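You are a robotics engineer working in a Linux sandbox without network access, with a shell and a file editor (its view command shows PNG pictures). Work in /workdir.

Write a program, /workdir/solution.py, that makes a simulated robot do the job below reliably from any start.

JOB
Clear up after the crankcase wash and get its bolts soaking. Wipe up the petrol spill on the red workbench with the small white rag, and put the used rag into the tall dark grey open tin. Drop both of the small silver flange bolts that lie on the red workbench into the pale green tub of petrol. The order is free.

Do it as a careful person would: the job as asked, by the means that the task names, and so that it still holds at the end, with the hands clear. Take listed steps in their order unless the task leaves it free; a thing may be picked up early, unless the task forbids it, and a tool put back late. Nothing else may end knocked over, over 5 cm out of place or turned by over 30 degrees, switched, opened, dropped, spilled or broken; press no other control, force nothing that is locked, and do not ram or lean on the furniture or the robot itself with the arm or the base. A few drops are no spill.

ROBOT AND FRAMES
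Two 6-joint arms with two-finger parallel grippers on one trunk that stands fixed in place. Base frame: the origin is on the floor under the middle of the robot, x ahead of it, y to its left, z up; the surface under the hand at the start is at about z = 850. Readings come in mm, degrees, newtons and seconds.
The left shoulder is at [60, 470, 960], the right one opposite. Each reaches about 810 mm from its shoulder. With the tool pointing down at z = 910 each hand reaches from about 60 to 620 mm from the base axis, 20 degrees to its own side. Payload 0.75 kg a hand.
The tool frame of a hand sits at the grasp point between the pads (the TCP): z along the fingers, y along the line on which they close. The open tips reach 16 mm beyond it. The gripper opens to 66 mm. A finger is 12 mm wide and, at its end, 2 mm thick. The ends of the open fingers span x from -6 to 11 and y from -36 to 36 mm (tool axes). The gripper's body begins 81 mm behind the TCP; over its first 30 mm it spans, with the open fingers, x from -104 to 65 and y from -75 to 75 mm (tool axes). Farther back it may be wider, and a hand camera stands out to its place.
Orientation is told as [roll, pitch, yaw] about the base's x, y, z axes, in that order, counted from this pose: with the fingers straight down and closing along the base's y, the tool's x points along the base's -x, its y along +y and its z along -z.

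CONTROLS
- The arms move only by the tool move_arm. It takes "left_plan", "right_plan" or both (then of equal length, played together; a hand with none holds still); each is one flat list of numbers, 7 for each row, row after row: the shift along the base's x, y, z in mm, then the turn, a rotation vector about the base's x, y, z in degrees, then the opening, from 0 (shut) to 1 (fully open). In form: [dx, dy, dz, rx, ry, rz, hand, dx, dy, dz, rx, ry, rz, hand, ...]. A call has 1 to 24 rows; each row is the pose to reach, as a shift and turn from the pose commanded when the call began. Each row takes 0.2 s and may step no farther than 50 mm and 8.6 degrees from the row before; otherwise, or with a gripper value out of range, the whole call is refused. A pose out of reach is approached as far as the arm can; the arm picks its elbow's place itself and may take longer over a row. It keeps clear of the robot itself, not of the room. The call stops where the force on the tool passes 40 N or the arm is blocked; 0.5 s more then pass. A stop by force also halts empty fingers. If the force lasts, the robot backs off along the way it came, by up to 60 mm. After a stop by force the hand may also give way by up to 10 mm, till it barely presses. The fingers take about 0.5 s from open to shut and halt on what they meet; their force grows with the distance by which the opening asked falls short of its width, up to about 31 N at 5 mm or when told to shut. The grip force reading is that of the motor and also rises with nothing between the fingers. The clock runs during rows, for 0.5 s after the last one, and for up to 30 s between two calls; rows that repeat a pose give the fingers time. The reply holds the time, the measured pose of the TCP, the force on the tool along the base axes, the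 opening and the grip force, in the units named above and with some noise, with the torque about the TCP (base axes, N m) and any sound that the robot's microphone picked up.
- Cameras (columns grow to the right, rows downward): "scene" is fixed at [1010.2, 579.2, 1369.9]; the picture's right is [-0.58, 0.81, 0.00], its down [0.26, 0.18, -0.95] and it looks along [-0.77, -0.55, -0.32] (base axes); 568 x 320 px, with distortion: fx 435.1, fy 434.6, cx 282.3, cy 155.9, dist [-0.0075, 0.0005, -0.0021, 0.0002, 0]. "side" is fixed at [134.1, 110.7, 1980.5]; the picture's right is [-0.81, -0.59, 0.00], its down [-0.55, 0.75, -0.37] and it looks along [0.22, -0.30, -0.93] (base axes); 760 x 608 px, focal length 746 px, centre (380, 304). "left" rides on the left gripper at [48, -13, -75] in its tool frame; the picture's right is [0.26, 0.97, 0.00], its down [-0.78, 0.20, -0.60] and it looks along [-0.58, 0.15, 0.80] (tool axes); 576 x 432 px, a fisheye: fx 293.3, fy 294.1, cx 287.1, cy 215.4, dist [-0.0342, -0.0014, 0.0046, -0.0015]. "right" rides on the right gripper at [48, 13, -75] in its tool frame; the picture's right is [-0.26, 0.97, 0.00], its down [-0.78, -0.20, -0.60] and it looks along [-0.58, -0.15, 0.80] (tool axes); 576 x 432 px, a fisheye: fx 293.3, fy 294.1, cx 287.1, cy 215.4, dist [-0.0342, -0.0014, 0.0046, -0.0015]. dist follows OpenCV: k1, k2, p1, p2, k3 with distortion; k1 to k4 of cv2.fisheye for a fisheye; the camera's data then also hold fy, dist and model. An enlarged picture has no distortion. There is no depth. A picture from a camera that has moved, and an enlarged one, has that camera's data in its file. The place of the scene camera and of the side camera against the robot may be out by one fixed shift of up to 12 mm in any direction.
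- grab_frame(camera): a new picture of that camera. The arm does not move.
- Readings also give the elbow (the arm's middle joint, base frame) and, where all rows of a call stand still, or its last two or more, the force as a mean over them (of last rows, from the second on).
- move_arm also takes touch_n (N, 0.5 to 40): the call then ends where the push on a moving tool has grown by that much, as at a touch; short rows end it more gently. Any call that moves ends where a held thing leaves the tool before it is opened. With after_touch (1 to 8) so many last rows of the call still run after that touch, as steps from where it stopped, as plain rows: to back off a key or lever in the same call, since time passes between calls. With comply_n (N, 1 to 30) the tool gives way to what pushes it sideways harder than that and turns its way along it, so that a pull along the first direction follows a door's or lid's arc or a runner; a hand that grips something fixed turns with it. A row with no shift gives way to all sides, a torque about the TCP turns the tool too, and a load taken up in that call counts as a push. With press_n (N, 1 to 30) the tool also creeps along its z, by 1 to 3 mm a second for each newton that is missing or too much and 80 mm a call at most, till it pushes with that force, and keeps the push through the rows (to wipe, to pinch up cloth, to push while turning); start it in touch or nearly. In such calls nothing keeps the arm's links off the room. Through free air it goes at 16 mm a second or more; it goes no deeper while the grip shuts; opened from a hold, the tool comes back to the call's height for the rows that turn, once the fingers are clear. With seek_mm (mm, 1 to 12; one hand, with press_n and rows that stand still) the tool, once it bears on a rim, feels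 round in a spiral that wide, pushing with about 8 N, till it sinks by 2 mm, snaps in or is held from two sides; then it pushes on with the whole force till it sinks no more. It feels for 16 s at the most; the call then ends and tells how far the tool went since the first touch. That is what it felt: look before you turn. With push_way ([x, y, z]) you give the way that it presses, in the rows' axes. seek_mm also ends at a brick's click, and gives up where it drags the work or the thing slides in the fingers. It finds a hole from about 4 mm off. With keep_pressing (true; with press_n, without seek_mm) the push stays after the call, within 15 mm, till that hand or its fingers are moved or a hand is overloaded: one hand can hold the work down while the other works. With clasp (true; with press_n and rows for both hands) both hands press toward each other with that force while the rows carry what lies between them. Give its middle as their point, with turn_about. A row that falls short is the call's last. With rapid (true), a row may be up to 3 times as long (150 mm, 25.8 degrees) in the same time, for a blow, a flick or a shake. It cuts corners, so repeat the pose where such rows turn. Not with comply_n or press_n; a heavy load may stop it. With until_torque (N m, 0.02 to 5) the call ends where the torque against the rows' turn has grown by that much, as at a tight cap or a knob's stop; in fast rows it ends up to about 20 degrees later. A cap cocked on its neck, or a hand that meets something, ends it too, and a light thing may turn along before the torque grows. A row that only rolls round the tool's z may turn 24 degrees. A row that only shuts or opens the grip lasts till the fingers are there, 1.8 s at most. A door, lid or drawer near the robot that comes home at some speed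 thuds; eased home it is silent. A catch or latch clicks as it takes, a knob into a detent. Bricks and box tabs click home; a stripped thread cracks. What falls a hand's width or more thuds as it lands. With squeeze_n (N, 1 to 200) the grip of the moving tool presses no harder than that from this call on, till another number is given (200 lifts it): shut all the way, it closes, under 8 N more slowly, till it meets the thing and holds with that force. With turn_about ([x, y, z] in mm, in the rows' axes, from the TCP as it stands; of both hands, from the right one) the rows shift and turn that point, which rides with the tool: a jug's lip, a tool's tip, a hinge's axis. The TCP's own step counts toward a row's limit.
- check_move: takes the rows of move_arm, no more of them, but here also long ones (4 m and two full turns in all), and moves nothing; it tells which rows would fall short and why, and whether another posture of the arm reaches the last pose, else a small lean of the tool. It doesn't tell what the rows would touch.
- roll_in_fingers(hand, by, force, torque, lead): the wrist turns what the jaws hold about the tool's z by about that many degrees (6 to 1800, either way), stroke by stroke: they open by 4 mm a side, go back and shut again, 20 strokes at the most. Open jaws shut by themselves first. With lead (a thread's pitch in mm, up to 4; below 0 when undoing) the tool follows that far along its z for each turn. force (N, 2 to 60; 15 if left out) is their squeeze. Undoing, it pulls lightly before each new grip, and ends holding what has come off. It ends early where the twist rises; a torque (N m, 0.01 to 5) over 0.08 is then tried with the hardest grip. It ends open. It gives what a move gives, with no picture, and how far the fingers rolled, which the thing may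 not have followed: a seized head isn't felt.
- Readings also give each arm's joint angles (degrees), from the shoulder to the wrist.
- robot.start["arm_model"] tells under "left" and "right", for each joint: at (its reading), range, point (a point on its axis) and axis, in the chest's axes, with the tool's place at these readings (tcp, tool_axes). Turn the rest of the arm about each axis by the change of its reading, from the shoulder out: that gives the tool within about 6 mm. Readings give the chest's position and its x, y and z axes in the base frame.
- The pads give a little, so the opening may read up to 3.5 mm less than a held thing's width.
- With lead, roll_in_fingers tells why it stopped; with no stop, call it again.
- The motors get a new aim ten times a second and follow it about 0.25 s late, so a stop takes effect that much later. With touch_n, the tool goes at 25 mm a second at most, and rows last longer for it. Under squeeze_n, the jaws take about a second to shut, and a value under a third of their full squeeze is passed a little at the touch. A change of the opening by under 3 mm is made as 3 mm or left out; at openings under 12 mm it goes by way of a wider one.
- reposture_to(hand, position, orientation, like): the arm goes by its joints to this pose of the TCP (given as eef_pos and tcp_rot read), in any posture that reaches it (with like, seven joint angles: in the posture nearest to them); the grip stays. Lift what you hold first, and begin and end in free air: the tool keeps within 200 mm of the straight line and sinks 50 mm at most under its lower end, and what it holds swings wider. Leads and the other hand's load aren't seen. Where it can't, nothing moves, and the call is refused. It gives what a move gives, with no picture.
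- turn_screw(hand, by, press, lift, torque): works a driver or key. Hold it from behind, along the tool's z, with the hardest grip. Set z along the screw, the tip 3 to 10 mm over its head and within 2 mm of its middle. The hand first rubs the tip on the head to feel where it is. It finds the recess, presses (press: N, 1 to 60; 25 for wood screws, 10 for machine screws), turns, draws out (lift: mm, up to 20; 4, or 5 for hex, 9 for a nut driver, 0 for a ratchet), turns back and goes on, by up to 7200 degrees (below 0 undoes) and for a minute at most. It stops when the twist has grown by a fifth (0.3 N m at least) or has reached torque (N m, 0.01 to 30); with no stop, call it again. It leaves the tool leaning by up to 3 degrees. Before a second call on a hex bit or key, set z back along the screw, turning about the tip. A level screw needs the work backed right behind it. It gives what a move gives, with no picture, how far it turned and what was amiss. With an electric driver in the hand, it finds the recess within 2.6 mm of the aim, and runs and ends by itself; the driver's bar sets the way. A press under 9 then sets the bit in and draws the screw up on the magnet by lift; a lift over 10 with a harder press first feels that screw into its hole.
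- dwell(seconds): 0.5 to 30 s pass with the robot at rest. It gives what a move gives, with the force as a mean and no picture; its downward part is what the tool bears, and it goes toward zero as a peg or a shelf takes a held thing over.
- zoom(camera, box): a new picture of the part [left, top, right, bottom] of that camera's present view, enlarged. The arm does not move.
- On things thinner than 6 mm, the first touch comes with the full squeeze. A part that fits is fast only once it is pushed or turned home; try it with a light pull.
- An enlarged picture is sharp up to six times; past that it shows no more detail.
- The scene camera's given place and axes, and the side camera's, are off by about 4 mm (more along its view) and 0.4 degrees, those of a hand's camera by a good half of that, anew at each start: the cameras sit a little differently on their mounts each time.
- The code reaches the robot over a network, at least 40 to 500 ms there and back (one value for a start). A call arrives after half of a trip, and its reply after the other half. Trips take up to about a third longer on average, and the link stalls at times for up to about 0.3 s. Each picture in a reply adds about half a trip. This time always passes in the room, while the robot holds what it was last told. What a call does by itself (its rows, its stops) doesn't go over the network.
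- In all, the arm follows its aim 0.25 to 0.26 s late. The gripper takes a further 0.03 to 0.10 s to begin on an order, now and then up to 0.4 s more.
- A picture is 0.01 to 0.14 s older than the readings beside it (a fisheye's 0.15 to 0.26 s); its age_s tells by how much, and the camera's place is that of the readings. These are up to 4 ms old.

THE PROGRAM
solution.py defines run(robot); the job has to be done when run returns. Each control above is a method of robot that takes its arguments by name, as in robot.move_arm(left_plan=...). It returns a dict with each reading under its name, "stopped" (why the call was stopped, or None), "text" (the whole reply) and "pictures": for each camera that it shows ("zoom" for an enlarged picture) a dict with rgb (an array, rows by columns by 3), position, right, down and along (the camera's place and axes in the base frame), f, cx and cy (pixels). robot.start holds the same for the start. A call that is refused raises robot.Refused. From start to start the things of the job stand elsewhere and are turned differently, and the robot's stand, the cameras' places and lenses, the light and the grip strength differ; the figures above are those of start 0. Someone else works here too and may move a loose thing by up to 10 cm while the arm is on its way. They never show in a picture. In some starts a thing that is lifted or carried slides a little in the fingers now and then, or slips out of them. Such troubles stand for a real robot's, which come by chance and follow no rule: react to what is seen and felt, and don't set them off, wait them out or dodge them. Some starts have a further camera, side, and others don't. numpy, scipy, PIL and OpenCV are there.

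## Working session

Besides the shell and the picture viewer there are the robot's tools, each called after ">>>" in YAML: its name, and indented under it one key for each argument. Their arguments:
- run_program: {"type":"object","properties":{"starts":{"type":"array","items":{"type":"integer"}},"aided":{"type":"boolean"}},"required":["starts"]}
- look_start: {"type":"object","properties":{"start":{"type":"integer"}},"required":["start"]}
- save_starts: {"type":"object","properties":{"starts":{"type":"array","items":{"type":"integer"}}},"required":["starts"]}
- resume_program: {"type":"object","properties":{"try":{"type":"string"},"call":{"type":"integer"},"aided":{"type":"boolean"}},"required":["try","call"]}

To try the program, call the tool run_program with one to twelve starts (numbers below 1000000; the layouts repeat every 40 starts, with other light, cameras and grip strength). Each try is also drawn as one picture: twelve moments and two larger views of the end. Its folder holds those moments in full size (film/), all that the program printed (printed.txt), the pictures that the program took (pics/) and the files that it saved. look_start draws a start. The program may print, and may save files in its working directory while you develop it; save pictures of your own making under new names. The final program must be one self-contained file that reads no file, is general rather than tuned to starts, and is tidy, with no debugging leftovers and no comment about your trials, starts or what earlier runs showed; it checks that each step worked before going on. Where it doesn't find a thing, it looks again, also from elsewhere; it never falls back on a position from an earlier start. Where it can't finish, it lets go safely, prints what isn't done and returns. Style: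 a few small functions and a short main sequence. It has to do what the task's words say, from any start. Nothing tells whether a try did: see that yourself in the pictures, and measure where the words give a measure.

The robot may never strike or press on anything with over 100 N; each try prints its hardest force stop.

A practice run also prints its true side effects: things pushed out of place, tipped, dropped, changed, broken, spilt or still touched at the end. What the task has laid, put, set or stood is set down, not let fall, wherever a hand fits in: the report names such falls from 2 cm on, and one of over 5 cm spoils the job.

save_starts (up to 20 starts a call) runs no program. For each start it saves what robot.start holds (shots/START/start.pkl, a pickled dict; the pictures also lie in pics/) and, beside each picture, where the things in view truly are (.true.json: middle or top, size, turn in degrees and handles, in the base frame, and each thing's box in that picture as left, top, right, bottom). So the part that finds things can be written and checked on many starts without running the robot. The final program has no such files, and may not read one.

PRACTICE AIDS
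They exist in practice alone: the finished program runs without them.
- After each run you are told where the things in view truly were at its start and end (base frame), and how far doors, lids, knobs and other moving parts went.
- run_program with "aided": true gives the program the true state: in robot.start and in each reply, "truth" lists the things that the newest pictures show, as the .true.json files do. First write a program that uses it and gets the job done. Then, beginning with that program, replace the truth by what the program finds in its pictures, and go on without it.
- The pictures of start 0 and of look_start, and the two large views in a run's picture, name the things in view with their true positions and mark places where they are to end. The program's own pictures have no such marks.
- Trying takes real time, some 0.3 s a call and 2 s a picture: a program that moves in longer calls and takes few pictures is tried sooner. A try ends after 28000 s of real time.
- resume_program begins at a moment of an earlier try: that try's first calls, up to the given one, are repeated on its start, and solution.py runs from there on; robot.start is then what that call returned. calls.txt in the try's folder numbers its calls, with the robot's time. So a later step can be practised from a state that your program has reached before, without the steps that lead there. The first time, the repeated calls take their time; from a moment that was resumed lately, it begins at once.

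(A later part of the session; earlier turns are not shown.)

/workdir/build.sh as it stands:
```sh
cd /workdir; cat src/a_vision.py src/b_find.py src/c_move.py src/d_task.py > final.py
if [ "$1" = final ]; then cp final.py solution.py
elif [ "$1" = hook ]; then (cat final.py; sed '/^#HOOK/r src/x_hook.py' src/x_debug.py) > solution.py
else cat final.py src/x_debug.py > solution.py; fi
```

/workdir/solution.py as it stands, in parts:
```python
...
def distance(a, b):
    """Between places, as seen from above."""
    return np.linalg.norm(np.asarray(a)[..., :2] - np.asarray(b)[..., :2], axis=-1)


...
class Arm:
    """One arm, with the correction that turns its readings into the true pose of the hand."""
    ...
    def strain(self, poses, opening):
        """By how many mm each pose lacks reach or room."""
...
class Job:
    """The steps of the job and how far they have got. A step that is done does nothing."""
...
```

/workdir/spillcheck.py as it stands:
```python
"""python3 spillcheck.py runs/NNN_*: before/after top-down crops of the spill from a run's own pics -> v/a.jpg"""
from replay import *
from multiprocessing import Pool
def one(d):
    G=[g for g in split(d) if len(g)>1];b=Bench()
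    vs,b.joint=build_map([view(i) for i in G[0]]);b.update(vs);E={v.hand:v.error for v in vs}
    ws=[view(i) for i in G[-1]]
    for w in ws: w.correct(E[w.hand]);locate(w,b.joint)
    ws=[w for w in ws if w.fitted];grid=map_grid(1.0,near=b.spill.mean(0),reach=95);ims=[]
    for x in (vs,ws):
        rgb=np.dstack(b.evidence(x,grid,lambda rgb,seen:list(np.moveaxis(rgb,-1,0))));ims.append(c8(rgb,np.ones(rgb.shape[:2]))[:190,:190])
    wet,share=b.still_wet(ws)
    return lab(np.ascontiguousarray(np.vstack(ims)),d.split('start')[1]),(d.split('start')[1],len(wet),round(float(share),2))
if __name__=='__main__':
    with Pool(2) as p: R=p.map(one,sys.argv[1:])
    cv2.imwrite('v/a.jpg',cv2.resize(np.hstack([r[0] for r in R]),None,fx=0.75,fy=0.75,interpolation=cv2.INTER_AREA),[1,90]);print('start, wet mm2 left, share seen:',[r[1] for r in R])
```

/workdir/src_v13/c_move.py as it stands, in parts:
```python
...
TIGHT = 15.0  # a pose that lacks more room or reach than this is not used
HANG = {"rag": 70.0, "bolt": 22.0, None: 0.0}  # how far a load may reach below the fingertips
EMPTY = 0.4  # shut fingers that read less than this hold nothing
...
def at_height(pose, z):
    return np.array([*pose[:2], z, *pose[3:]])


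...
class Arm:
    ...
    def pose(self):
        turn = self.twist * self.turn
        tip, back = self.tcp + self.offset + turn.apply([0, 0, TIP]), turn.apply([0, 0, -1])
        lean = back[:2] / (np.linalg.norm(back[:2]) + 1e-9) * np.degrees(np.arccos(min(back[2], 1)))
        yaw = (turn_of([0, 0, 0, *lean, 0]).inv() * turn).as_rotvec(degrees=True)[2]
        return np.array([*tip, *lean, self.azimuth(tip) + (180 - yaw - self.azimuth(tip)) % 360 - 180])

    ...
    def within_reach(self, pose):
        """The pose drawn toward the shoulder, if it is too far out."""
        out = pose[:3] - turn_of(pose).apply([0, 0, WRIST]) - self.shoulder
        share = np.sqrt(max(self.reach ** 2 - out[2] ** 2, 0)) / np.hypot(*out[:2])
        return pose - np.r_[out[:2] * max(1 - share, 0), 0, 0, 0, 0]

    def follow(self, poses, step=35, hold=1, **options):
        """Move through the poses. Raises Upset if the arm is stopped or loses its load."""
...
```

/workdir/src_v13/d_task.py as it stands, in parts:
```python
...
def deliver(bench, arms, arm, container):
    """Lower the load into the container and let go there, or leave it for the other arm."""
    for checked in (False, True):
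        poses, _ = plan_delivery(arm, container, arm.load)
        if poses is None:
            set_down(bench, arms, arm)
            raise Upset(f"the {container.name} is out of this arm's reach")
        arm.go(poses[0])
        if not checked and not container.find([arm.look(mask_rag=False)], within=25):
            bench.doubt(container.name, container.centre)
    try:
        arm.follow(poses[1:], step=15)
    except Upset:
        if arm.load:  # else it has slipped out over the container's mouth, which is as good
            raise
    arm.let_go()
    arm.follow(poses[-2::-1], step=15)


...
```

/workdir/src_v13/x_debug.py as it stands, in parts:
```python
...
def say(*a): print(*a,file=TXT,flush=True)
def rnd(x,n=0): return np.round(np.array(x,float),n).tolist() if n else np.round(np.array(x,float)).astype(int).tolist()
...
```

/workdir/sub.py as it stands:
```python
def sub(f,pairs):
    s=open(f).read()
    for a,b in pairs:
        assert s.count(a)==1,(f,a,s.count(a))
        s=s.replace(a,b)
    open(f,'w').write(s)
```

View /workdir/v/a.jpg

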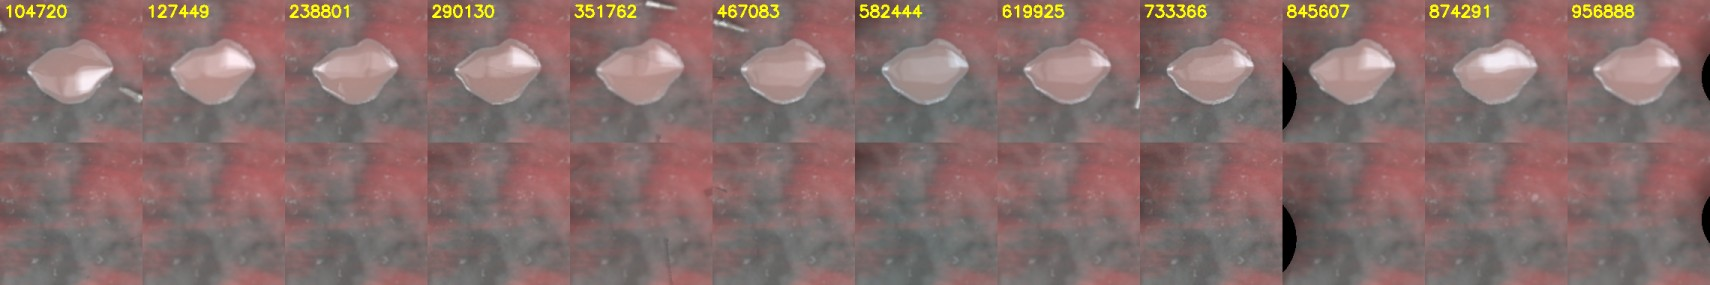

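>>> run_program:
  starts: [160012,275213,388414,491615,504816,618017,721218,834419,947620,150821,264022,377228]

```text
start 160012: the program ran to its end; ended at 324 s after 179 calls; force stops 0; side effects: none; picture: runs/023_start160012/film.png
truly, at the start (base frame, mm): white rag middle [640.0, 181.0, 850.0], its own corners [[701.0, 137.0, 851.0], [677.0, 218.0, 850.0], [598.0, 215.0, 850.0], [579.0, 159.0, 850.0]], 100% lying open; waste petrol tin middle [338.0, -17.0, 925.0], turned -148.0 degrees; short flange bolt middle [362.0, 215.0, 857.0], turned 90.0 degrees; pale green tub middle [352.0, 427.0, 893.0], turned -172.0 degrees; medium flange bolt middle [333.0, 121.0, 856.0], turned 156.0 degrees; degreaser spray trigger middle [570.0, 423.0, 1075.0], turned to -0.0 degrees (shut 0.0, open 20.0); air valve middle [512.0, -201.0, 976.0], turned to 0.0 degrees (shut 0.0, open 90.0); degreaser spray middle [570.0, 460.0, 985.0], turned 90.0 degrees; chrome collar middle [560.0, 320.0, 860.0], turned 90.0 degrees
truly, at the end (base frame, mm): white rag middle [331.0, -5.0, 859.0], its own corners [[363.0, -45.0, 854.0], [321.0, -16.0, 854.0], [330.0, 40.0, 866.0], [321.0, 19.0, 854.0]], 44% lying open; waste petrol tin middle [338.0, -17.0, 925.0], turned -148.0 degrees; short flange bolt middle [347.0, 436.0, 860.0], turned -165.0 degrees; pale green tub middle [352.0, 427.0, 893.0], turned -172.0 degrees; medium flange bolt middle [367.0, 419.0, 858.0], turned -142.0 degrees; degreaser spray trigger middle [570.0, 423.0, 1075.0], turned to -0.0 degrees (shut 0.0, open 20.0); degreaser spray middle [570.0, 460.0, 985.0], turned 90.0 degrees; measuring jug middle [580.0, 610.0, 922.0], turned -70.0 degrees; air valve middle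 [512.0, -201.0, 976.0], turned to 0.0 degrees (shut 0.0, open 90.0); chrome collar middle [560.0, 320.0, 860.0], turned 90.0 degrees; motor oil bottle middle [570.0, 770.0, 961.0], turned 90.0 degrees
truly, parts that move: degreaser spray trigger turns from 0 (shut) to 20 (open) degrees: -0 at the start, -0 to -0 on the way, -0 at the end; air valve turns from 0 (shut) to 90 (open) degrees: 0 at the start, 0 to 0 on the way, 0 at the end
All done.

start 275213: the program ran to its end; ended at 343 s after 183 calls; force stops 0; side effects: none; picture: runs/023_start275213/film.png
truly, at the start (base frame, mm): white rag middle [640.0, -119.0, 850.0], its own corners [[701.0, -163.0, 851.0], [677.0, -82.0, 850.0], [598.0, -85.0, 850.0], [579.0, -141.0, 850.0]], 100% lying open; waste petrol tin middle [420.0, -396.0, 925.0], turned 94.0 degrees; short flange bolt middle [272.0, -41.0, 857.0], turned -115.0 degrees; pale green tub middle [344.0, 70.0, 893.0], turned 143.0 degrees; medium flange bolt middle [310.0, -188.0, 856.0], turned 141.0 degrees; lid middle [570.0, 470.0, 1065.0], turned 90.0 degrees; motor oil bottle middle [570.0, 470.0, 961.0], turned 90.0 degrees; measuring jug middle [580.0, 310.0, 922.0], turned -70.0 degrees; air valve middle [512.0, -501.0, 976.0], turned to 0.0 degrees (shut 0.0, open 90.0)
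truly, at the end (base frame, mm): white rag middle [403.0, -400.0, 862.0], its own corners [[415.0, -409.0, 854.0], [403.0, -405.0, 854.0], [402.0, -394.0, 854.0], [377.0, -410.0, 856.0]], 27% lying open; waste petrol tin middle [420.0, -396.0, 925.0], turned 94.0 degrees; short flange bolt middle [347.0, 49.0, 858.0], turned -166.0 degrees; pale green tub middle [344.0, 70.0, 893.0], turned 143.0 degrees; medium flange bolt middle [323.0, 66.0, 857.0], turned 84.0 degrees; air valve middle [512.0, -501.0, 976.0], turned to 0.0 degrees (shut 0.0, open 90.0); lid middle [570.0, 470.0, 1065.0], turned 90.0 degrees; motor oil bottle middle [570.0, 470.0, 961.0], turned 90.0 degrees; measuring jug middle [580.0, 310.0, 922.0], turned -70.0 degrees; degreaser spray trigger middle [570.0, 123.0, 1075.0], turned to -0.0 degrees (shut 0.0, open 20.0)
truly, parts that move: air valve turns from 0 (shut) to 90 (open) degrees: 0 at the start, 0 to 0 on the way, 0 at the end; degreaser spray trigger turns from 0 (shut) to 20 (open) degrees: -0 at the start, -0 to -0 on the way, -0 at the end
All done.

start 388414: the program ran to its end; ended at 315 s after 184 calls; force stops 0; side effects: none; picture: runs/023_start388414/film.png
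truly, at the start (base frame, mm): white rag middle [640.0, 181.0, 850.0], its own corners [[701.0, 137.0, 851.0], [677.0, 218.0, 850.0], [598.0, 215.0, 850.0], [579.0, 159.0, 850.0]], 100% lying open; waste petrol tin middle [463.0, -5.0, 925.0], turned 100.0 degrees; short flange bolt middle [482.0, 231.0, 857.0], turned -54.0 degrees; pale green tub middle [369.0, 328.0, 893.0], turned -51.0 degrees; medium flange bolt middle [263.0, 169.0, 856.0], turned 29.0 degrees; degreaser spray trigger middle [570.0, 423.0, 1075.0], turned to -0.0 degrees (shut 0.0, open 20.0); air valve middle [512.0, -201.0, 976.0], turned to 0.0 degrees (shut 0.0, open 90.0); degreaser spray middle [570.0, 460.0, 985.0], turned 90.0 degrees; chrome collar middle [560.0, 320.0, 860.0], turned 90.0 degrees
truly, at the end (base frame, mm): white rag middle [459.0, -4.0, 858.0], its own corners [[468.0, -61.0, 862.0], [488.0, -5.0, 856.0], [456.0, 46.0, 854.0], [440.0, 15.0, 854.0]], 53% lying open; waste petrol tin middle [463.0, -5.0, 925.0], turned 100.0 degrees; short flange bolt middle [379.0, 335.0, 858.0], turned -34.0 degrees; pale green tub middle [369.0, 328.0, 893.0], turned -51.0 degrees; medium flange bolt middle [382.0, 319.0, 861.0], turned 76.0 degrees; degreaser spray trigger middle [570.0, 423.0, 1075.0], turned to -0.0 degrees (shut 0.0, open 20.0); degreaser spray middle [570.0, 460.0, 985.0], turned 90.0 degrees; measuring jug middle [580.0, 610.0, 922.0], turned -70.0 degrees; air valve middle [512.0, -201.0, 976.0], turned to 0.0 degrees (shut 0.0, open 90.0); chrome collar middle [560.0, 320.0, 860.0], turned 90.0 degrees; motor oil bottle middle [570.0, 770.0, 961.0], turned 90.0 degrees
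truly, parts that move: degreaser spray trigger turns from 0 (shut) to 20 (open) degrees: -0 at the start, -0 to -0 on the way, -0 at the end; air valve turns from 0 (shut) to 90 (open) degrees: 0 at the start, 0 to 0 on the way, 0 at the end
All done.

start 491615: the program ran to its end; ended at 325 s after 185 calls; force stops 0; side effects: none; picture: runs/023_start491615/film.png
truly, at the start (base frame, mm): white rag middle [640.0, -119.0, 850.0], its own corners [[701.0, -163.0, 851.0], [677.0, -82.0, 850.0], [598.0, -85.0, 850.0], [579.0, -141.0, 850.0]], 100% lying open; waste petrol tin middle [462.0, -441.0, 925.0], turned -1.0 degrees; short flange bolt middle [283.0, 28.0, 857.0], turned 176.0 degrees; pale green tub middle [398.0, 115.0, 893.0], turned 179.0 degrees; medium flange bolt middle [294.0, -148.0, 856.0], turned 77.0 degrees; lid middle [570.0, 470.0, 1065.0], turned 90.0 degrees; motor oil bottle middle [570.0, 470.0, 961.0], turned 90.0 degrees; air valve middle [512.0, -501.0, 976.0], turned to 0.0 degrees (shut 0.0, open 90.0); measuring jug middle [580.0, 310.0, 922.0], turned -70.0 degrees
truly, at the end (base frame, mm): white rag middle [451.0, -446.0, 861.0], its own corners [[497.0, -457.0, 854.0], [464.0, -410.0, 859.0], [442.0, -426.0, 854.0], [416.0, -473.0, 858.0]], 46% lying open; waste petrol tin middle [462.0, -441.0, 925.0], turned -1.0 degrees; short flange bolt middle [408.0, 97.0, 858.0], turned -99.0 degrees; pale green tub middle [398.0, 115.0, 893.0], turned 179.0 degrees; medium flange bolt middle [389.0, 124.0, 874.0], turned -76.0 degrees; air valve middle [512.0, -501.0, 976.0], turned to 0.0 degrees (shut 0.0, open 90.0); lid middle [570.0, 470.0, 1065.0], turned 90.0 degrees; motor oil bottle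 middle [570.0, 470.0, 961.0], turned 90.0 degrees; measuring jug middle [580.0, 310.0, 922.0], turned -70.0 degrees
truly, parts that move: air valve turns from 0 (shut) to 90 (open) degrees: 0 at the start, 0 to 0 on the way, 0 at the end; degreaser spray trigger turns from 0 (shut) to 20 (open) degrees: -0 at the start, -0 to -0 on the way, -0 at the end
All done.

start 504816: the program ran to its end; ended at 381 s after 218 calls; force stops 0; side effects: none; picture: runs/023_start504816/film.png
truly, at the start (base frame, mm): white rag middle [640.0, -169.0, 850.0], its own corners [[701.0, -213.0, 851.0], [677.0, -132.0, 850.0], [598.0, -135.0, 850.0], [579.0, -191.0, 850.0]], 100% lying open; waste petrol tin middle [437.0, -442.0, 925.0], turned 110.0 degrees; short flange bolt middle [342.0, 24.0, 857.0], turned -29.0 degrees; pale green tub middle [450.0, 50.0, 893.0], turned 151.0 degrees; medium flange bolt middle [288.0, -67.0, 856.0], turned -161.0 degrees; lid middle [570.0, 420.0, 1065.0], turned 90.0 degrees; motor oil bottle middle [570.0, 420.0, 961.0], turned 90.0 degrees; degreaser spray trigger middle [570.0, 73.0, 1075.0], turned to -0.0 degrees (shut 0.0, open 20.0); measuring jug middle [580.0, 260.0, 922.0], turned -70.0 degrees
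truly, at the end (base frame, mm): white rag middle [426.0, -448.0, 861.0], its own corners [[435.0, -469.0, 854.0], [467.0, -436.0, 856.0], [401.0, -421.0, 856.0], [397.0, -470.0, 858.0]], 47% lying open; waste petrol tin middle [437.0, -442.0, 925.0], turned 110.0 degrees; short flange bolt middle [428.0, 32.0, 862.0], turned 31.0 degrees; pale green tub middle [443.0, 37.0, 893.0], turned 149.0 degrees; medium flange bolt middle [431.0, 34.0, 858.0], turned -119.0 degrees; air valve middle [512.0, -551.0, 976.0], turned to 0.0 degrees (shut 0.0, open 90.0); lid middle [570.0, 420.0, 1065.0], turned 90.0 degrees; motor oil bottle middle [570.0, 420.0, 961.0], turned 90.0 degrees; measuring jug middle [580.0, 260.0, 922.0], turned -70.0 degrees
truly, parts that move: degreaser spray trigger turns from 0 (shut) to 20 (open) degrees: -0 at the start, -0 to -0 on the way, -0 at the end; air valve turns from 0 (shut) to 90 (open) degrees: 0 at the start, 0 to 0 on the way, 0 at the end
All done.

start 618017: the program ran to its end; ended at 305 s after 179 calls; force stops 0; side effects: none; picture: runs/023_start618017/film.png
truly, at the start (base frame, mm): white rag middle [640.0, 181.0, 850.0], its own corners [[701.0, 137.0, 851.0], [677.0, 218.0, 850.0], [598.0, 215.0, 850.0], [579.0, 159.0, 850.0]], 100% lying open; waste petrol tin middle [407.0, -47.0, 925.0], turned -155.0 degrees; short flange bolt middle [338.0, 360.0, 857.0], turned -178.0 degrees; pale green tub middle [324.0, 281.0, 893.0], turned -177.0 degrees; medium flange bolt middle [302.0, 193.0, 856.0], turned 128.0 degrees; degreaser spray trigger middle [570.0, 423.0, 1075.0], turned to -0.0 degrees (shut 0.0, open 20.0); air valve middle [512.0, -201.0, 976.0], turned to 0.0 degrees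 (shut 0.0, open 90.0); degreaser spray middle [570.0, 460.0, 985.0], turned 90.0 degrees; chrome collar middle [560.0, 320.0, 860.0], turned 90.0 degrees
truly, at the end (base frame, mm): white rag middle [402.0, -38.0, 859.0], its own corners [[433.0, -67.0, 854.0], [410.0, -33.0, 856.0], [414.0, 2.0, 854.0], [376.0, -19.0, 855.0]], 46% lying open; waste petrol tin middle [407.0, -47.0, 925.0], turned -155.0 degrees; short flange bolt middle [329.0, 271.0, 860.0], turned 29.0 degrees; pale green tub middle [324.0, 281.0, 893.0], turned -177.0 degrees; medium flange bolt middle [323.0, 297.0, 858.0], turned -98.0 degrees; degreaser spray trigger middle [570.0, 423.0, 1075.0], turned to -0.0 degrees (shut 0.0, open 20.0); degreaser spray middle [570.0, 460.0, 985.0], turned 90.0 degrees; air valve middle [512.0, -201.0, 976.0], turned to 0.0 degrees (shut 0.0, open 90.0); measuring jug middle [580.0, 610.0, 922.0], turned -70.0 degrees; chrome collar middle [560.0, 320.0, 860.0], turned 90.0 degrees
truly, parts that move: degreaser spray trigger turns from 0 (shut) to 20 (open) degrees: -0 at the start, -0 to -0 on the way, -0 at the end; air valve turns from 0 (shut) to 90 (open) degrees: 0 at the start, 0 to 0 on the way, 0 at the end
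All done.

start 721218: the program ran to its end; ended at 313 s after 175 calls; force stops 0; side effects: none; picture: runs/023_start721218/film.png
truly, at the start (base frame, mm): white rag middle [640.0, 181.0, 850.0], its own corners [[701.0, 137.0, 851.0], [677.0, 218.0, 850.0], [598.0, 215.0, 850.0], [579.0, 159.0, 850.0]], 100% lying open; waste petrol tin middle [454.0, -45.0, 925.0], turned -108.0 degrees; short flange bolt middle [321.0, 176.0, 857.0], turned 33.0 degrees; pale green tub middle [347.0, 380.0, 893.0], turned 147.0 degrees; medium flange bolt middle [406.0, 84.0, 856.0], turned 176.0 degrees; degreaser spray trigger middle [570.0, 423.0, 1075.0], turned to -0.0 degrees (shut 0.0, open 20.0); air valve middle [512.0, -201.0, 976.0], turned to 0.0 degrees (shut 0.0, open 90.0); chrome collar middle [560.0, 320.0, 860.0], turned 90.0 degrees
truly, at the end (base frame, mm): white rag middle [453.0, -40.0, 858.0], its own corners [[459.0, -93.0, 855.0], [458.0, -51.0, 854.0], [428.0, 5.0, 855.0], [426.0, -25.0, 855.0]], 47% lying open; waste petrol tin middle [454.0, -45.0, 925.0], turned -108.0 degrees; short flange bolt middle [367.0, 374.0, 860.0], turned 14.0 degrees; pale green tub middle [347.0, 380.0, 893.0], turned 147.0 degrees; medium flange bolt middle [330.0, 385.0, 858.0], turned 178.0 degrees; degreaser spray trigger middle [570.0, 423.0, 1075.0], turned to -0.0 degrees (shut 0.0, open 20.0); degreaser spray middle [570.0, 460.0, 985.0], turned 90.0 degrees; air valve middle [512.0, -201.0, 976.0], turned to 0.0 degrees (shut 0.0, open 90.0); measuring jug middle [580.0, 610.0, 922.0], turned -70.0 degrees; chrome collar middle [560.0, 320.0, 860.0], turned 90.0 degrees
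truly, parts that move: degreaser spray trigger turns from 0 (shut) to 20 (open) degrees: -0 at the start, -0 to -0 on the way, -0 at the end; air valve turns from 0 (shut) to 90 (open) degrees: 0 at the start, 0 to 0 on the way, 0 at the end
All done.

start 834419: the program ran to its end; ended at 338 s after 189 calls; force stops 0; side effects: none; picture: runs/023_start834419/film.png
truly, at the start (base frame, mm): white rag middle [590.0, -119.0, 850.0], its own corners [[651.0, -163.0, 851.0], [627.0, -82.0, 850.0], [548.0, -85.0, 850.0], [529.0, -141.0, 850.0]], 100% lying open; waste petrol tin middle [413.0, -365.0, 925.0], turned 92.0 degrees; short flange bolt middle [208.0, 33.0, 857.0], turned -148.0 degrees; pale green tub middle [316.0, 123.0, 893.0], turned -30.0 degrees; medium flange bolt middle [268.0, -236.0, 856.0], turned 42.0 degrees; lid middle [520.0, 470.0, 1065.0], turned 90.0 degrees; motor oil bottle middle [520.0, 470.0, 961.0], turned 90.0 degrees; measuring jug middle [530.0, 310.0, 922.0], turned -70.0 degrees; air valve middle [462.0, -501.0, 976.0], turned to 0.0 degrees (shut 0.0, open 90.0); degreaser spray middle [520.0, 160.0, 985.0], turned 90.0 degrees
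truly, at the end (base frame, mm): white rag middle [404.0, -373.0, 860.0], its own corners [[433.0, -381.0, 854.0], [426.0, -339.0, 855.0], [395.0, -377.0, 854.0], [359.0, -382.0, 854.0]], 47% lying open; waste petrol tin middle [413.0, -365.0, 925.0], turned 92.0 degrees; short flange bolt middle [308.0, 119.0, 858.0], turned 51.0 degrees; pale green tub middle [316.0, 123.0, 893.0], turned -31.0 degrees; medium flange bolt middle [328.0, 131.0, 858.0], turned -89.0 degrees; lid middle [520.0, 470.0, 1065.0], turned 90.0 degrees; air valve middle [462.0, -501.0, 976.0], turned to 0.0 degrees (shut 0.0, open 90.0); motor oil bottle middle [520.0, 470.0, 961.0], turned 90.0 degrees; measuring jug middle [530.0, 310.0, 922.0], turned -70.0 degrees; degreaser spray trigger middle [520.0, 123.0, 1075.0], turned to -0.0 degrees (shut 0.0, open 20.0); degreaser spray middle [520.0, 160.0, 985.0], turned 90.0 degrees
truly, parts that move: air valve turns from 0 (shut) to 90 (open) degrees: 0 at the start, 0 to 0 on the way, 0 at the end; degreaser spray trigger turns from 0 (shut) to 20 (open) degrees: -0 at the start, -0 to -0 on the way, -0 at the end
All done.

start 947620: the program ran to its end; ended at 326 s after 180 calls; force stops 0; side effects: none; picture: runs/023_start947620/film.png
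truly, at the start (base frame, mm): white rag middle [640.0, 181.0, 850.0], its own corners [[701.0, 137.0, 851.0], [677.0, 218.0, 850.0], [598.0, 215.0, 850.0], [579.0, 159.0, 850.0]], 100% lying open; waste petrol tin middle [364.0, -118.0, 925.0], turned 49.0 degrees; short flange bolt middle [330.0, 364.0, 857.0], turned -124.0 degrees; pale green tub middle [451.0, 286.0, 893.0], turned -8.0 degrees; medium flange bolt middle [392.0, 42.0, 856.0], turned -95.0 degrees; degreaser spray trigger middle [570.0, 423.0, 1075.0], turned to -0.0 degrees (shut 0.0, open 20.0); air valve middle [512.0, -201.0, 976.0], turned to 0.0 degrees (shut 0.0, open 90.0); degreaser spray middle [570.0, 460.0, 985.0], turned 90.0 degrees; chrome collar middle [560.0, 320.0, 860.0], turned 90.0 degrees
truly, at the end (base frame, mm): white rag middle [356.0, -107.0, 858.0], its own corners [[373.0, -168.0, 859.0], [390.0, -97.0, 855.0], [344.0, -65.0, 854.0], [331.0, -89.0, 854.0]], 53% lying open; waste petrol tin middle [364.0, -118.0, 925.0], turned 49.0 degrees; short flange bolt middle [438.0, 306.0, 858.0], turned 162.0 degrees; pale green tub middle [451.0, 286.0, 893.0], turned -8.0 degrees; medium flange bolt middle [461.0, 287.0, 858.0], turned -7.0 degrees; degreaser spray trigger middle [570.0, 423.0, 1075.0], turned to -0.0 degrees (shut 0.0, open 20.0); degreaser spray middle [570.0, 460.0, 985.0], turned 90.0 degrees; air valve middle [512.0, -201.0, 976.0], turned to 0.0 degrees (shut 0.0, open 90.0); measuring jug middle [580.0, 610.0, 922.0], turned -70.0 degrees; lid middle [570.0, 770.0, 1065.0], turned 90.0 degrees; chrome collar middle [560.0, 320.0, 860.0], turned 90.0 degrees
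truly, parts that move: degreaser spray trigger turns from 0 (shut) to 20 (open) degrees: -0 at the start, -0 to -0 on the way, -0 at the end; air valve turns from 0 (shut) to 90 (open) degrees: 0 at the start, 0 to 0 on the way, 0 at the end
All done.

start 150821: the program ran to its end; ended at 344 s after 184 calls; force stops 0; side effects: none; picture: runs/023_start150821/film.png
truly, at the start (base frame, mm): white rag middle [590.0, -119.0, 850.0], its own corners [[651.0, -163.0, 851.0], [627.0, -82.0, 850.0], [548.0, -85.0, 850.0], [529.0, -141.0, 850.0]], 100% lying open; waste petrol tin middle [463.0, -298.0, 925.0], turned 83.0 degrees; short flange bolt middle [227.0, -15.0, 856.0], turned -107.0 degrees; pale green tub middle [376.0, 70.0, 893.0], turned -5.0 degrees; medium flange bolt middle [228.0, -117.0, 856.0], turned 157.0 degrees; lid middle [520.0, 470.0, 1065.0], turned 90.0 degrees; motor oil bottle middle [520.0, 470.0, 961.0], turned 90.0 degrees; measuring jug middle [530.0, 310.0, 922.0], turned -70.0 degrees; air valve middle [462.0, -501.0, 976.0], turned to 0.0 degrees (shut 0.0, open 90.0); degreaser spray trigger middle [520.0, 123.0, 1075.0], turned to -0.0 degrees (shut 0.0, open 20.0); degreaser spray middle [520.0, 160.0, 985.0], turned 90.0 degrees
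truly, at the end (base frame, mm): white rag middle [446.0, -302.0, 860.0], its own corners [[482.0, -320.0, 854.0], [470.0, -273.0, 854.0], [407.0, -285.0, 856.0], [411.0, -319.0, 879.0]], 58% lying open; waste petrol tin middle [463.0, -298.0, 925.0], turned 83.0 degrees; short flange bolt middle [379.0, 70.0, 858.0], turned -63.0 degrees; pale green tub middle [376.0, 70.0, 893.0], turned -5.0 degrees; medium flange bolt middle [390.0, 83.0, 857.0], turned 85.0 degrees; lid middle [520.0, 470.0, 1065.0], turned 90.0 degrees; air valve middle [462.0, -501.0, 976.0], turned to 0.0 degrees (shut 0.0, open 90.0); motor oil bottle middle [520.0, 470.0, 961.0], turned 90.0 degrees; measuring jug middle [530.0, 310.0, 922.0], turned -70.0 degrees; degreaser spray trigger middle [520.0, 123.0, 1075.0], turned to -0.0 degrees (shut 0.0, open 20.0); degreaser spray middle [520.0, 160.0, 985.0], turned 90.0 degrees
truly, parts that move: air valve turns from 0 (shut) to 90 (open) degrees: 0 at the start, 0 to 0 on the way, 0 at the end; degreaser spray trigger turns from 0 (shut) to 20 (open) degrees: -0 at the start, -0 to -0 on the way, -0 at the end
All done.

start 264022: the program ran to its end; ended at 380 s after 209 calls; force stops 0; side effects: none; picture: runs/023_start264022/film.png
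truly, at the start (base frame, mm): white rag middle [690.0, -169.0, 850.0], its own corners [[751.0, -212.0, 851.0], [727.0, -132.0, 850.0], [648.0, -135.0, 850.0], [630.0, -190.0, 850.0]], 100% lying open; waste petrol tin middle [535.0, -341.0, 925.0], turned -83.0 degrees; short flange bolt middle [339.0, -186.0, 857.0], turned -137.0 degrees; pale green tub middle [391.0, 33.0, 893.0], turned -54.0 degrees; medium flange bolt middle [438.0, -113.0, 856.0], turned -163.0 degrees; lid middle [620.0, 420.0, 1065.0], turned 90.0 degrees; motor oil bottle middle [620.0, 420.0, 961.0], turned 90.0 degrees; air valve middle [562.0, -551.0, 976.0], turned to 0.0 degrees (shut 0.0, open 90.0)
truly, at the end (base frame, mm): white rag middle [511.0, -346.0, 860.0], its own corners [[534.0, -361.0, 854.0], [523.0, -319.0, 854.0], [477.0, -335.0, 855.0], [480.0, -361.0, 872.0]], 44% lying open; waste petrol tin middle [535.0, -341.0, 925.0], turned -83.0 degrees; short flange bolt middle [368.0, 53.0, 860.0], turned 57.0 degrees; pale green tub middle [391.0, 33.0, 893.0], turned -54.0 degrees; medium flange bolt middle [388.0, 37.0, 857.0], turned 70.0 degrees; air valve middle [562.0, -551.0, 976.0], turned to 0.0 degrees (shut 0.0, open 90.0); lid middle [620.0, 420.0, 1065.0], turned 90.0 degrees; motor oil bottle middle [620.0, 420.0, 961.0], turned 90.0 degrees
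truly, parts that move: air valve turns from 0 (shut) to 90 (open) degrees: 0 at the start, 0 to 0 on the way, 0 at the end; degreaser spray trigger turns from 0 (shut) to 20 (open) degrees: -0 at the start, -0 to -0 on the way, -0 at the end
All done.

start 377228: the program ran to its end; ended at 441 s after 247 calls; force stops 0; side effects: none; picture: runs/023_start377228/film.png
truly, at the start (base frame, mm): white rag middle [690.0, 231.0, 850.0], its own corners [[751.0, 187.0, 851.0], [727.0, 268.0, 850.0], [648.0, 265.0, 850.0], [629.0, 209.0, 850.0]], 100% lying open; waste petrol tin middle [498.0, -97.0, 925.0], turned -111.0 degrees; short flange bolt middle [365.0, 255.0, 857.0], turned -162.0 degrees; pale green tub middle [412.0, 429.0, 893.0], turned -111.0 degrees; medium flange bolt middle [411.0, 126.0, 856.0], turned -142.0 degrees; degreaser spray trigger middle [620.0, 473.0, 1075.0], turned to -0.0 degrees (shut 0.0, open 20.0)
truly, at the end (base frame, mm): white rag middle [496.0, -92.0, 857.0], its own corners [[468.0, -146.0, 866.0], [524.0, -106.0, 857.0], [521.0, -61.0, 854.0], [476.0, -69.0, 854.0]], 68% lying open; waste petrol tin middle [498.0, -97.0, 925.0], turned -111.0 degrees; short flange bolt middle [391.0, 427.0, 860.0], turned -178.0 degrees; pale green tub middle [412.0, 429.0, 893.0], turned -111.0 degrees; medium flange bolt middle [412.0, 417.0, 860.0], turned -161.0 degrees; degreaser spray trigger middle [620.0, 473.0, 1075.0], turned to -0.0 degrees (shut 0.0, open 20.0); degreaser spray middle [620.0, 510.0, 985.0], turned 90.0 degrees; chrome collar middle [610.0, 370.0, 860.0], turned 90.0 degrees; measuring jug middle [630.0, 660.0, 922.0], turned -70.0 degrees; air valve middle [562.0, -151.0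, 976.0], turned to 0.0 degrees (shut 0.0, open 90.0)
truly, parts that move: degreaser spray trigger turns from 0 (shut) to 20 (open) degrees: -0 at the start, -0 to -0 on the way, -0 at the end; air valve turns from 0 (shut) to 90 (open) degrees: 0 at the start, 0 to 0 on the way, 0 at the end
Looking again: the tin is out of this arm's reach.
All done.
```

```bash
cd /workdir; python3 spillcheck.py runs/023_*; cp v/a.jpg v/b.jpg; ls runs/023_start504816 runs/023_start504816/film; head -c 600 runs/023_start504816/calls.txt
```

```text
start, wet mm2 left, share seen: [('150821', 0, 1.0), ('160012', 0, 1.0), ('264022', 0, 1.0), ('275213', 0, 1.0), ('377228', 0, 1.0), ('388414', 0, 1.0), ('491615', 0, 1.0), ('504816', 0, 1.0), ('618017', 0, 1.0), ('721218', 0, 1.0), ('834419', 0, 1.0), ('947620', 0, 1.0)]
runs/023_start504816:
calls.txt
film
film.png
pics
printed.txt
solution.py

runs/023_start504816/film:
00_0s.png
01_18s.png
02_36s.png
03_89s.png
04_106s.png
05_130s.png
06_155s.png
07_187s.png
08_224s.png
09_279s.png
10_332s.png
11_381s.png
1 2.4 s move_arm
2 3.4 s move_arm
3 4.9 s move_arm
4 6.1 s move_arm
5 6.1 s grab_frame
6 8.6 s move_arm
7 9.5 s move_arm
8 9.6 s grab_frame
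9 11.2 s move_arm
10 12.1 s move_arm
11 12.2 s grab_frame
12 15.0 s move_arm
13 15.1 s grab_frame
14 16.1 s move_arm
15 18.0 s move_arm
16 19.0 s move_arm
17 19.0 s grab_frame
18 20.1 s move_arm
19 22.0 s move_arm
20 23.0 s move_arm
21 23.0 s grab_frame
22 24.2 s move_arm
23 27.8 s move_arm
24 29.4 s move_arm
25 30.5 s move_arm
26 30.6 s grab_frame
27 33.2 s move_arm
28 34.2 s move_arm
29 34.2 s grab_frame
30 35.9 s move_arm
31 36.8 s move_arm
32 36.9 s gr
```

View /workdir/v/b.jpg

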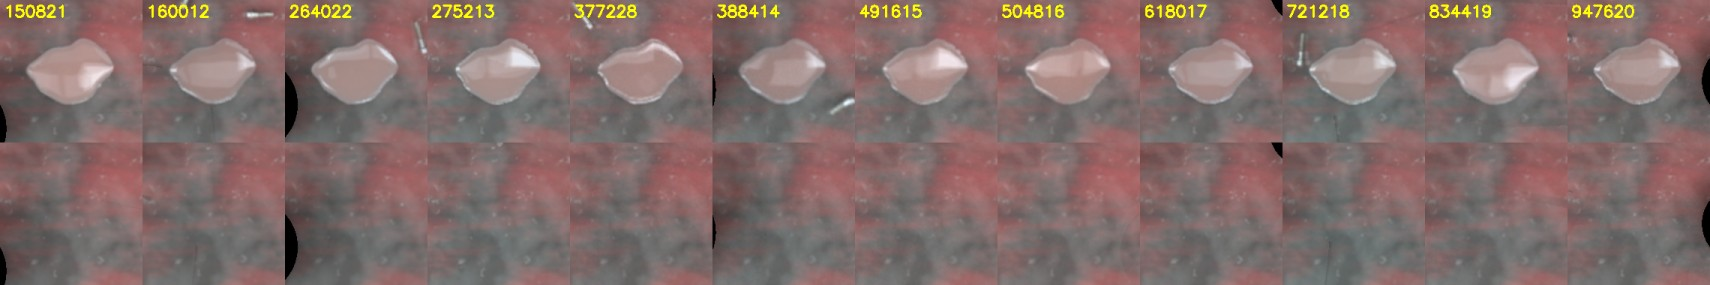

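View /workdir/runs/023_start504816/film.png

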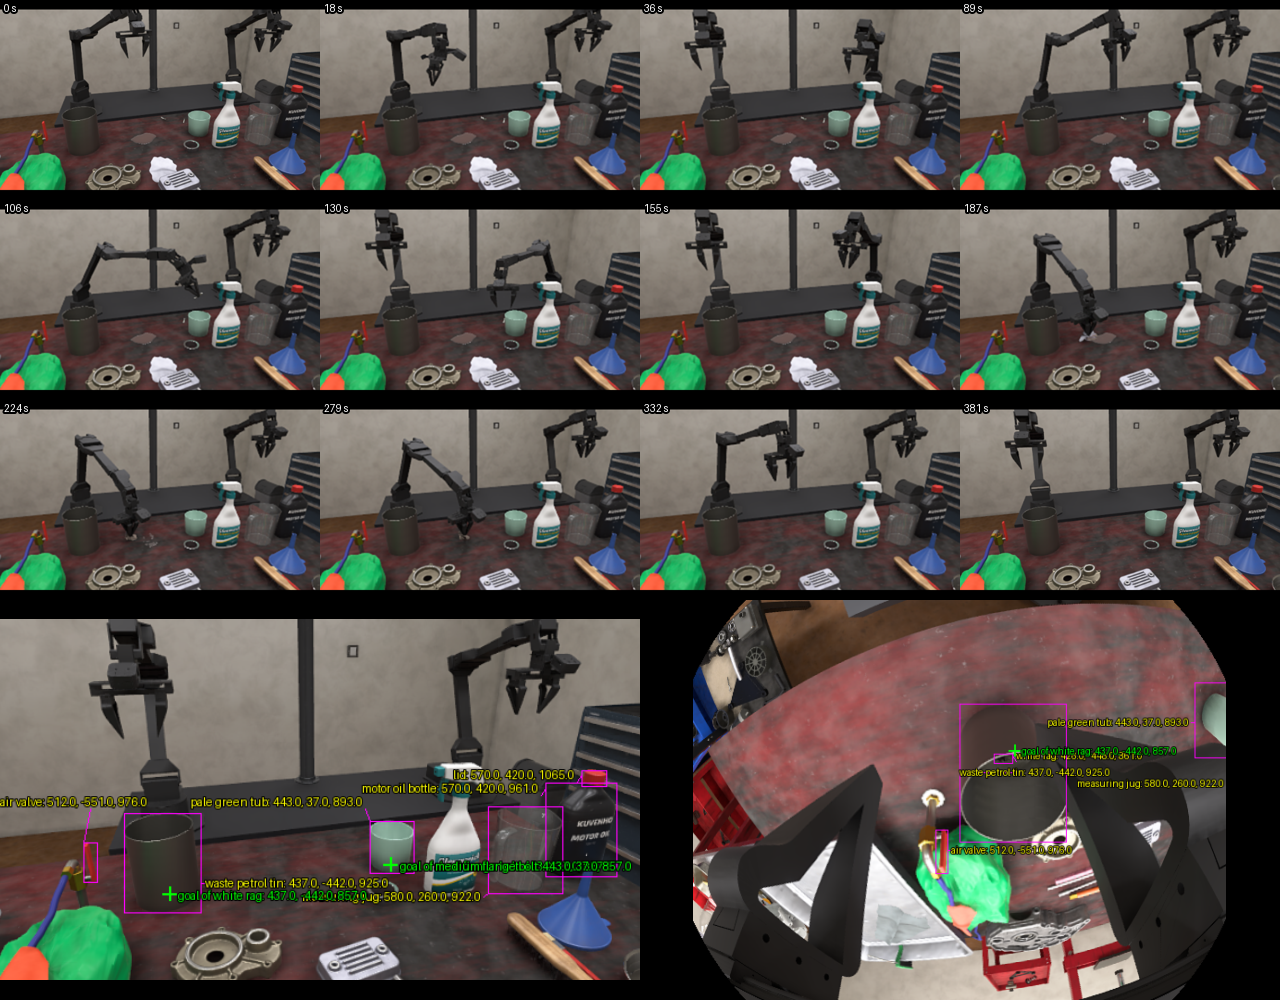

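```bash
cd /workdir; bash build.sh; cat >> solution.py <<'E'
Job.wipe_spill=Job.bin_rag=Job.review=lambda s:None
_f=Arm.follow
def _g(arm,poses,**k):
    if len(poses) and distance(poses[-1],arm.bench.tub.centre if arm.bench.tub.centre is not None else [0,0])<15 and poses[-1][2]<1000: say('      plan',[rnd(p) for p in poses],'strain',rnd(arm.strain(np.array(poses),20)))
    _f(arm,poses,**k)
Arm.follow=_g
E
```

```text
(no output)
```

>>> run_program:
  starts: [504816]
  aided: true

```text
start 504816: the program ran to its end; ended at 158 s after 90 calls; force stops 0; side effects: none; picture: runs/024_start504816/film.png
truly, at the start (base frame, mm): white rag middle [640.0, -169.0, 850.0], its own corners [[701.0, -213.0, 851.0], [677.0, -132.0, 850.0], [598.0, -135.0, 850.0], [579.0, -191.0, 850.0]], 100% lying open; waste petrol tin middle [437.0, -442.0, 925.0], turned 110.0 degrees; short flange bolt middle [342.0, 24.0, 857.0], turned -29.0 degrees; pale green tub middle [450.0, 50.0, 893.0], turned 151.0 degrees; medium flange bolt middle [288.0, -67.0, 856.0], turned -161.0 degrees; lid middle [570.0, 420.0, 1065.0], turned 90.0 degrees; motor oil bottle middle [570.0, 420.0, 961.0], turned 90.0 degrees; degreaser spray trigger middle [570.0, 73.0, 1075.0], turned to -0.0 degrees (shut 0.0, open 20.0); measuring jug middle [580.0, 260.0, 922.0], turned -70.0 degrees
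truly, at the end (base frame, mm): white rag middle [640.0, -169.0, 850.0], its own corners [[701.0, -213.0, 851.0], [677.0, -132.0, 850.0], [598.0, -135.0, 850.0], [579.0, -191.0, 850.0]], 100% lying open; waste petrol tin middle [437.0, -442.0, 925.0], turned 110.0 degrees; short flange bolt middle [438.0, 35.0, 865.0], turned -28.0 degrees; pale green tub middle [444.0, 40.0, 893.0], turned 149.0 degrees; medium flange bolt middle [439.0, 24.0, 860.0], turned -111.0 degrees; air valve middle [512.0, -551.0, 976.0], turned to 0.0 degrees (shut 0.0, open 90.0); lid middle [570.0, 420.0, 1065.0], turned 90.0 degrees; motor oil bottle middle [570.0, 420.0, 961.0], turned 90.0 degrees; measuring jug middle [580.0, 260.0, 922.0], turned -70.0 degrees
truly, parts that move: degreaser spray trigger turns from 0 (shut) to 20 (open) degrees: -0 at the start, -0 to -0 on the way, -0 at the end; air valve turns from 0 (shut) to 90 (open) degrees: 0 at the start, 0 to 0 on the way, 0 at the end
Not done: the spill is not wiped up; the rag is not in the tin.
```

```bash
cd /workdir; cp solution.py probe.py; cp solution_021.py solution.py; grep -A22 -m1 "END take_bolt" runs/024_start504816/log.txt | cut -c1-230
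```

```text
== END take_bolt 
59 t103/141 r 1 at [294, -67, 1011, 1, 2, 21] err [3, 7, 2, 0, 0, 0] F [-2, -3, -9] w 4.2 21.8  
60 t107/147 r 2 at [449, 47, 1022, -17, -33, 61] err [-3, -2, 13, 1, -2, 1] F [-18, -20, -10] w 4.2 21.8  
      plan [[452, 48, 979, -18, -31, 60]] strain [1]
61 t108/149 r 1 at [454, 47, 983, -18, -32, 60] err [2, -1, 4, 0, 0, 0] F [4, 3, 7] w 4.2 21.4  
   look 14 True [-2.3, -4.2, 2.1, 2.0, -2.0, 1.8] true [454.3, 41.1, 987.5, -19.6, -31.2, 60.1]
   like tub 0.65
   find tub True [452.  47.]
      plan [[453, 44, 987, -19, -31, 60], [452, 47, 987, -18, -31, 60]] strain [1, 2]
63 t110/153 r 2 at [451, 46, 982, -18, -31, 60] err [-1, -1, -5, 0, 1, 0] F [-19, -21, -6] w 4.2 21.8  
      plan [[452, 47, 935, -18, -31, 60], [452, 47, 925, -12, -21, 60]] strain [4, 10]
64 t112/155 r 2 at [452, 46, 924, -12, -21, 60] err [0, -1, -1, 0, 0, 0] F [-21, -28, -6] w 4.2 22.1  
      plan [[452, 46, 924, -12, -21, 60]] strain [10]
      TRUTH moved medium flange bolt [449, 47, 926] [445, 35, 860]
65 t114/158 r 1 at [452, 47, 925, -12, -21, 60] err [0, 0, 1, 0, 0, 0] F [-19, -24, -6] w 26.2 0.1  
      plan [[452, 47, 935, -18, -31, 60], [452, 47, 979, -18, -31, 60]] strain [4, 1]
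      TRUTH moved pale green tub [450, 50, 893] [444, 40, 893]
      TRUTH moved medium flange bolt [445, 35, 860] [439, 25, 860]
66 t115/163 r 2 at [451, 48, 950, -17, -29, 60] err [-1, 1, -29, 1, 2, 0] F [-2, -2, -9] w 26.2 0.0  
== END deliver 
67 t118/166 r 1 at [411, -4, 1175, -18, -32, 60] err [4, 2, 35, -2, -3, 0] F [-3, -4, -3] w 26.2 0.1  
68 t122/170 r 2 at [303, -470, 1140, 1, 0, 0] err [3, 0, 0, 1, 0, 0] F [11, 1, 8] w 26.2 0.1  
69 t126/174 l 2 at [294, 105, 1140, -8, -2, -31] err [-4, 2, 0, 0, 0, 0] F [-10, 19, -18] w 66.0 0.0  
```

```bash
cd /workdir; cp -r src src_v14; python3 - <<'E'
from sub import sub
sub('src/d_task.py',[('''    arm.follow(poses[-2::-1], step=15)
''','''    arm.follow([arm.within_reach(at_height(pose, pose[2] + LAG)) for pose in poses[::-1]], step=15)
''')])
sub('src/c_move.py',[('''HANG = {''','''LAG = 25.0  # the soft arm trails its command by up to this much as it starts to rise
HANG = {''')])
E
grep -c LAG src/*.py; bash build.sh; tail -7 probe.py > probe_tail.py; head -1 probe_tail.py; tail -6 probe.py >> solution.py; tail -7 solution.py | cut -c1-100
```

```text
src/a_vision.py:0
src/b_find.py:0
src/c_move.py:1
src/d_task.py:1
src/x_debug.py:0
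src/x_hook.py:0
src/x_motion.py:0
        pickle.dump(dict(pics=PICS,**STATE),open('log.pkl','wb'));say('real',round(time.time()-t),'cpu',round(time.process_time()))
        pickle.dump(dict(pics=PICS,**STATE),open('log.pkl','wb'));say('real',round(time.time()-t),'c
Job.wipe_spill=Job.bin_rag=Job.review=lambda s:None
_f=Arm.follow
def _g(arm,poses,**k):
    if len(poses) and distance(poses[-1],arm.bench.tub.centre if arm.bench.tub.centre is not None el
    _f(arm,poses,**k)
Arm.follow=_g
```

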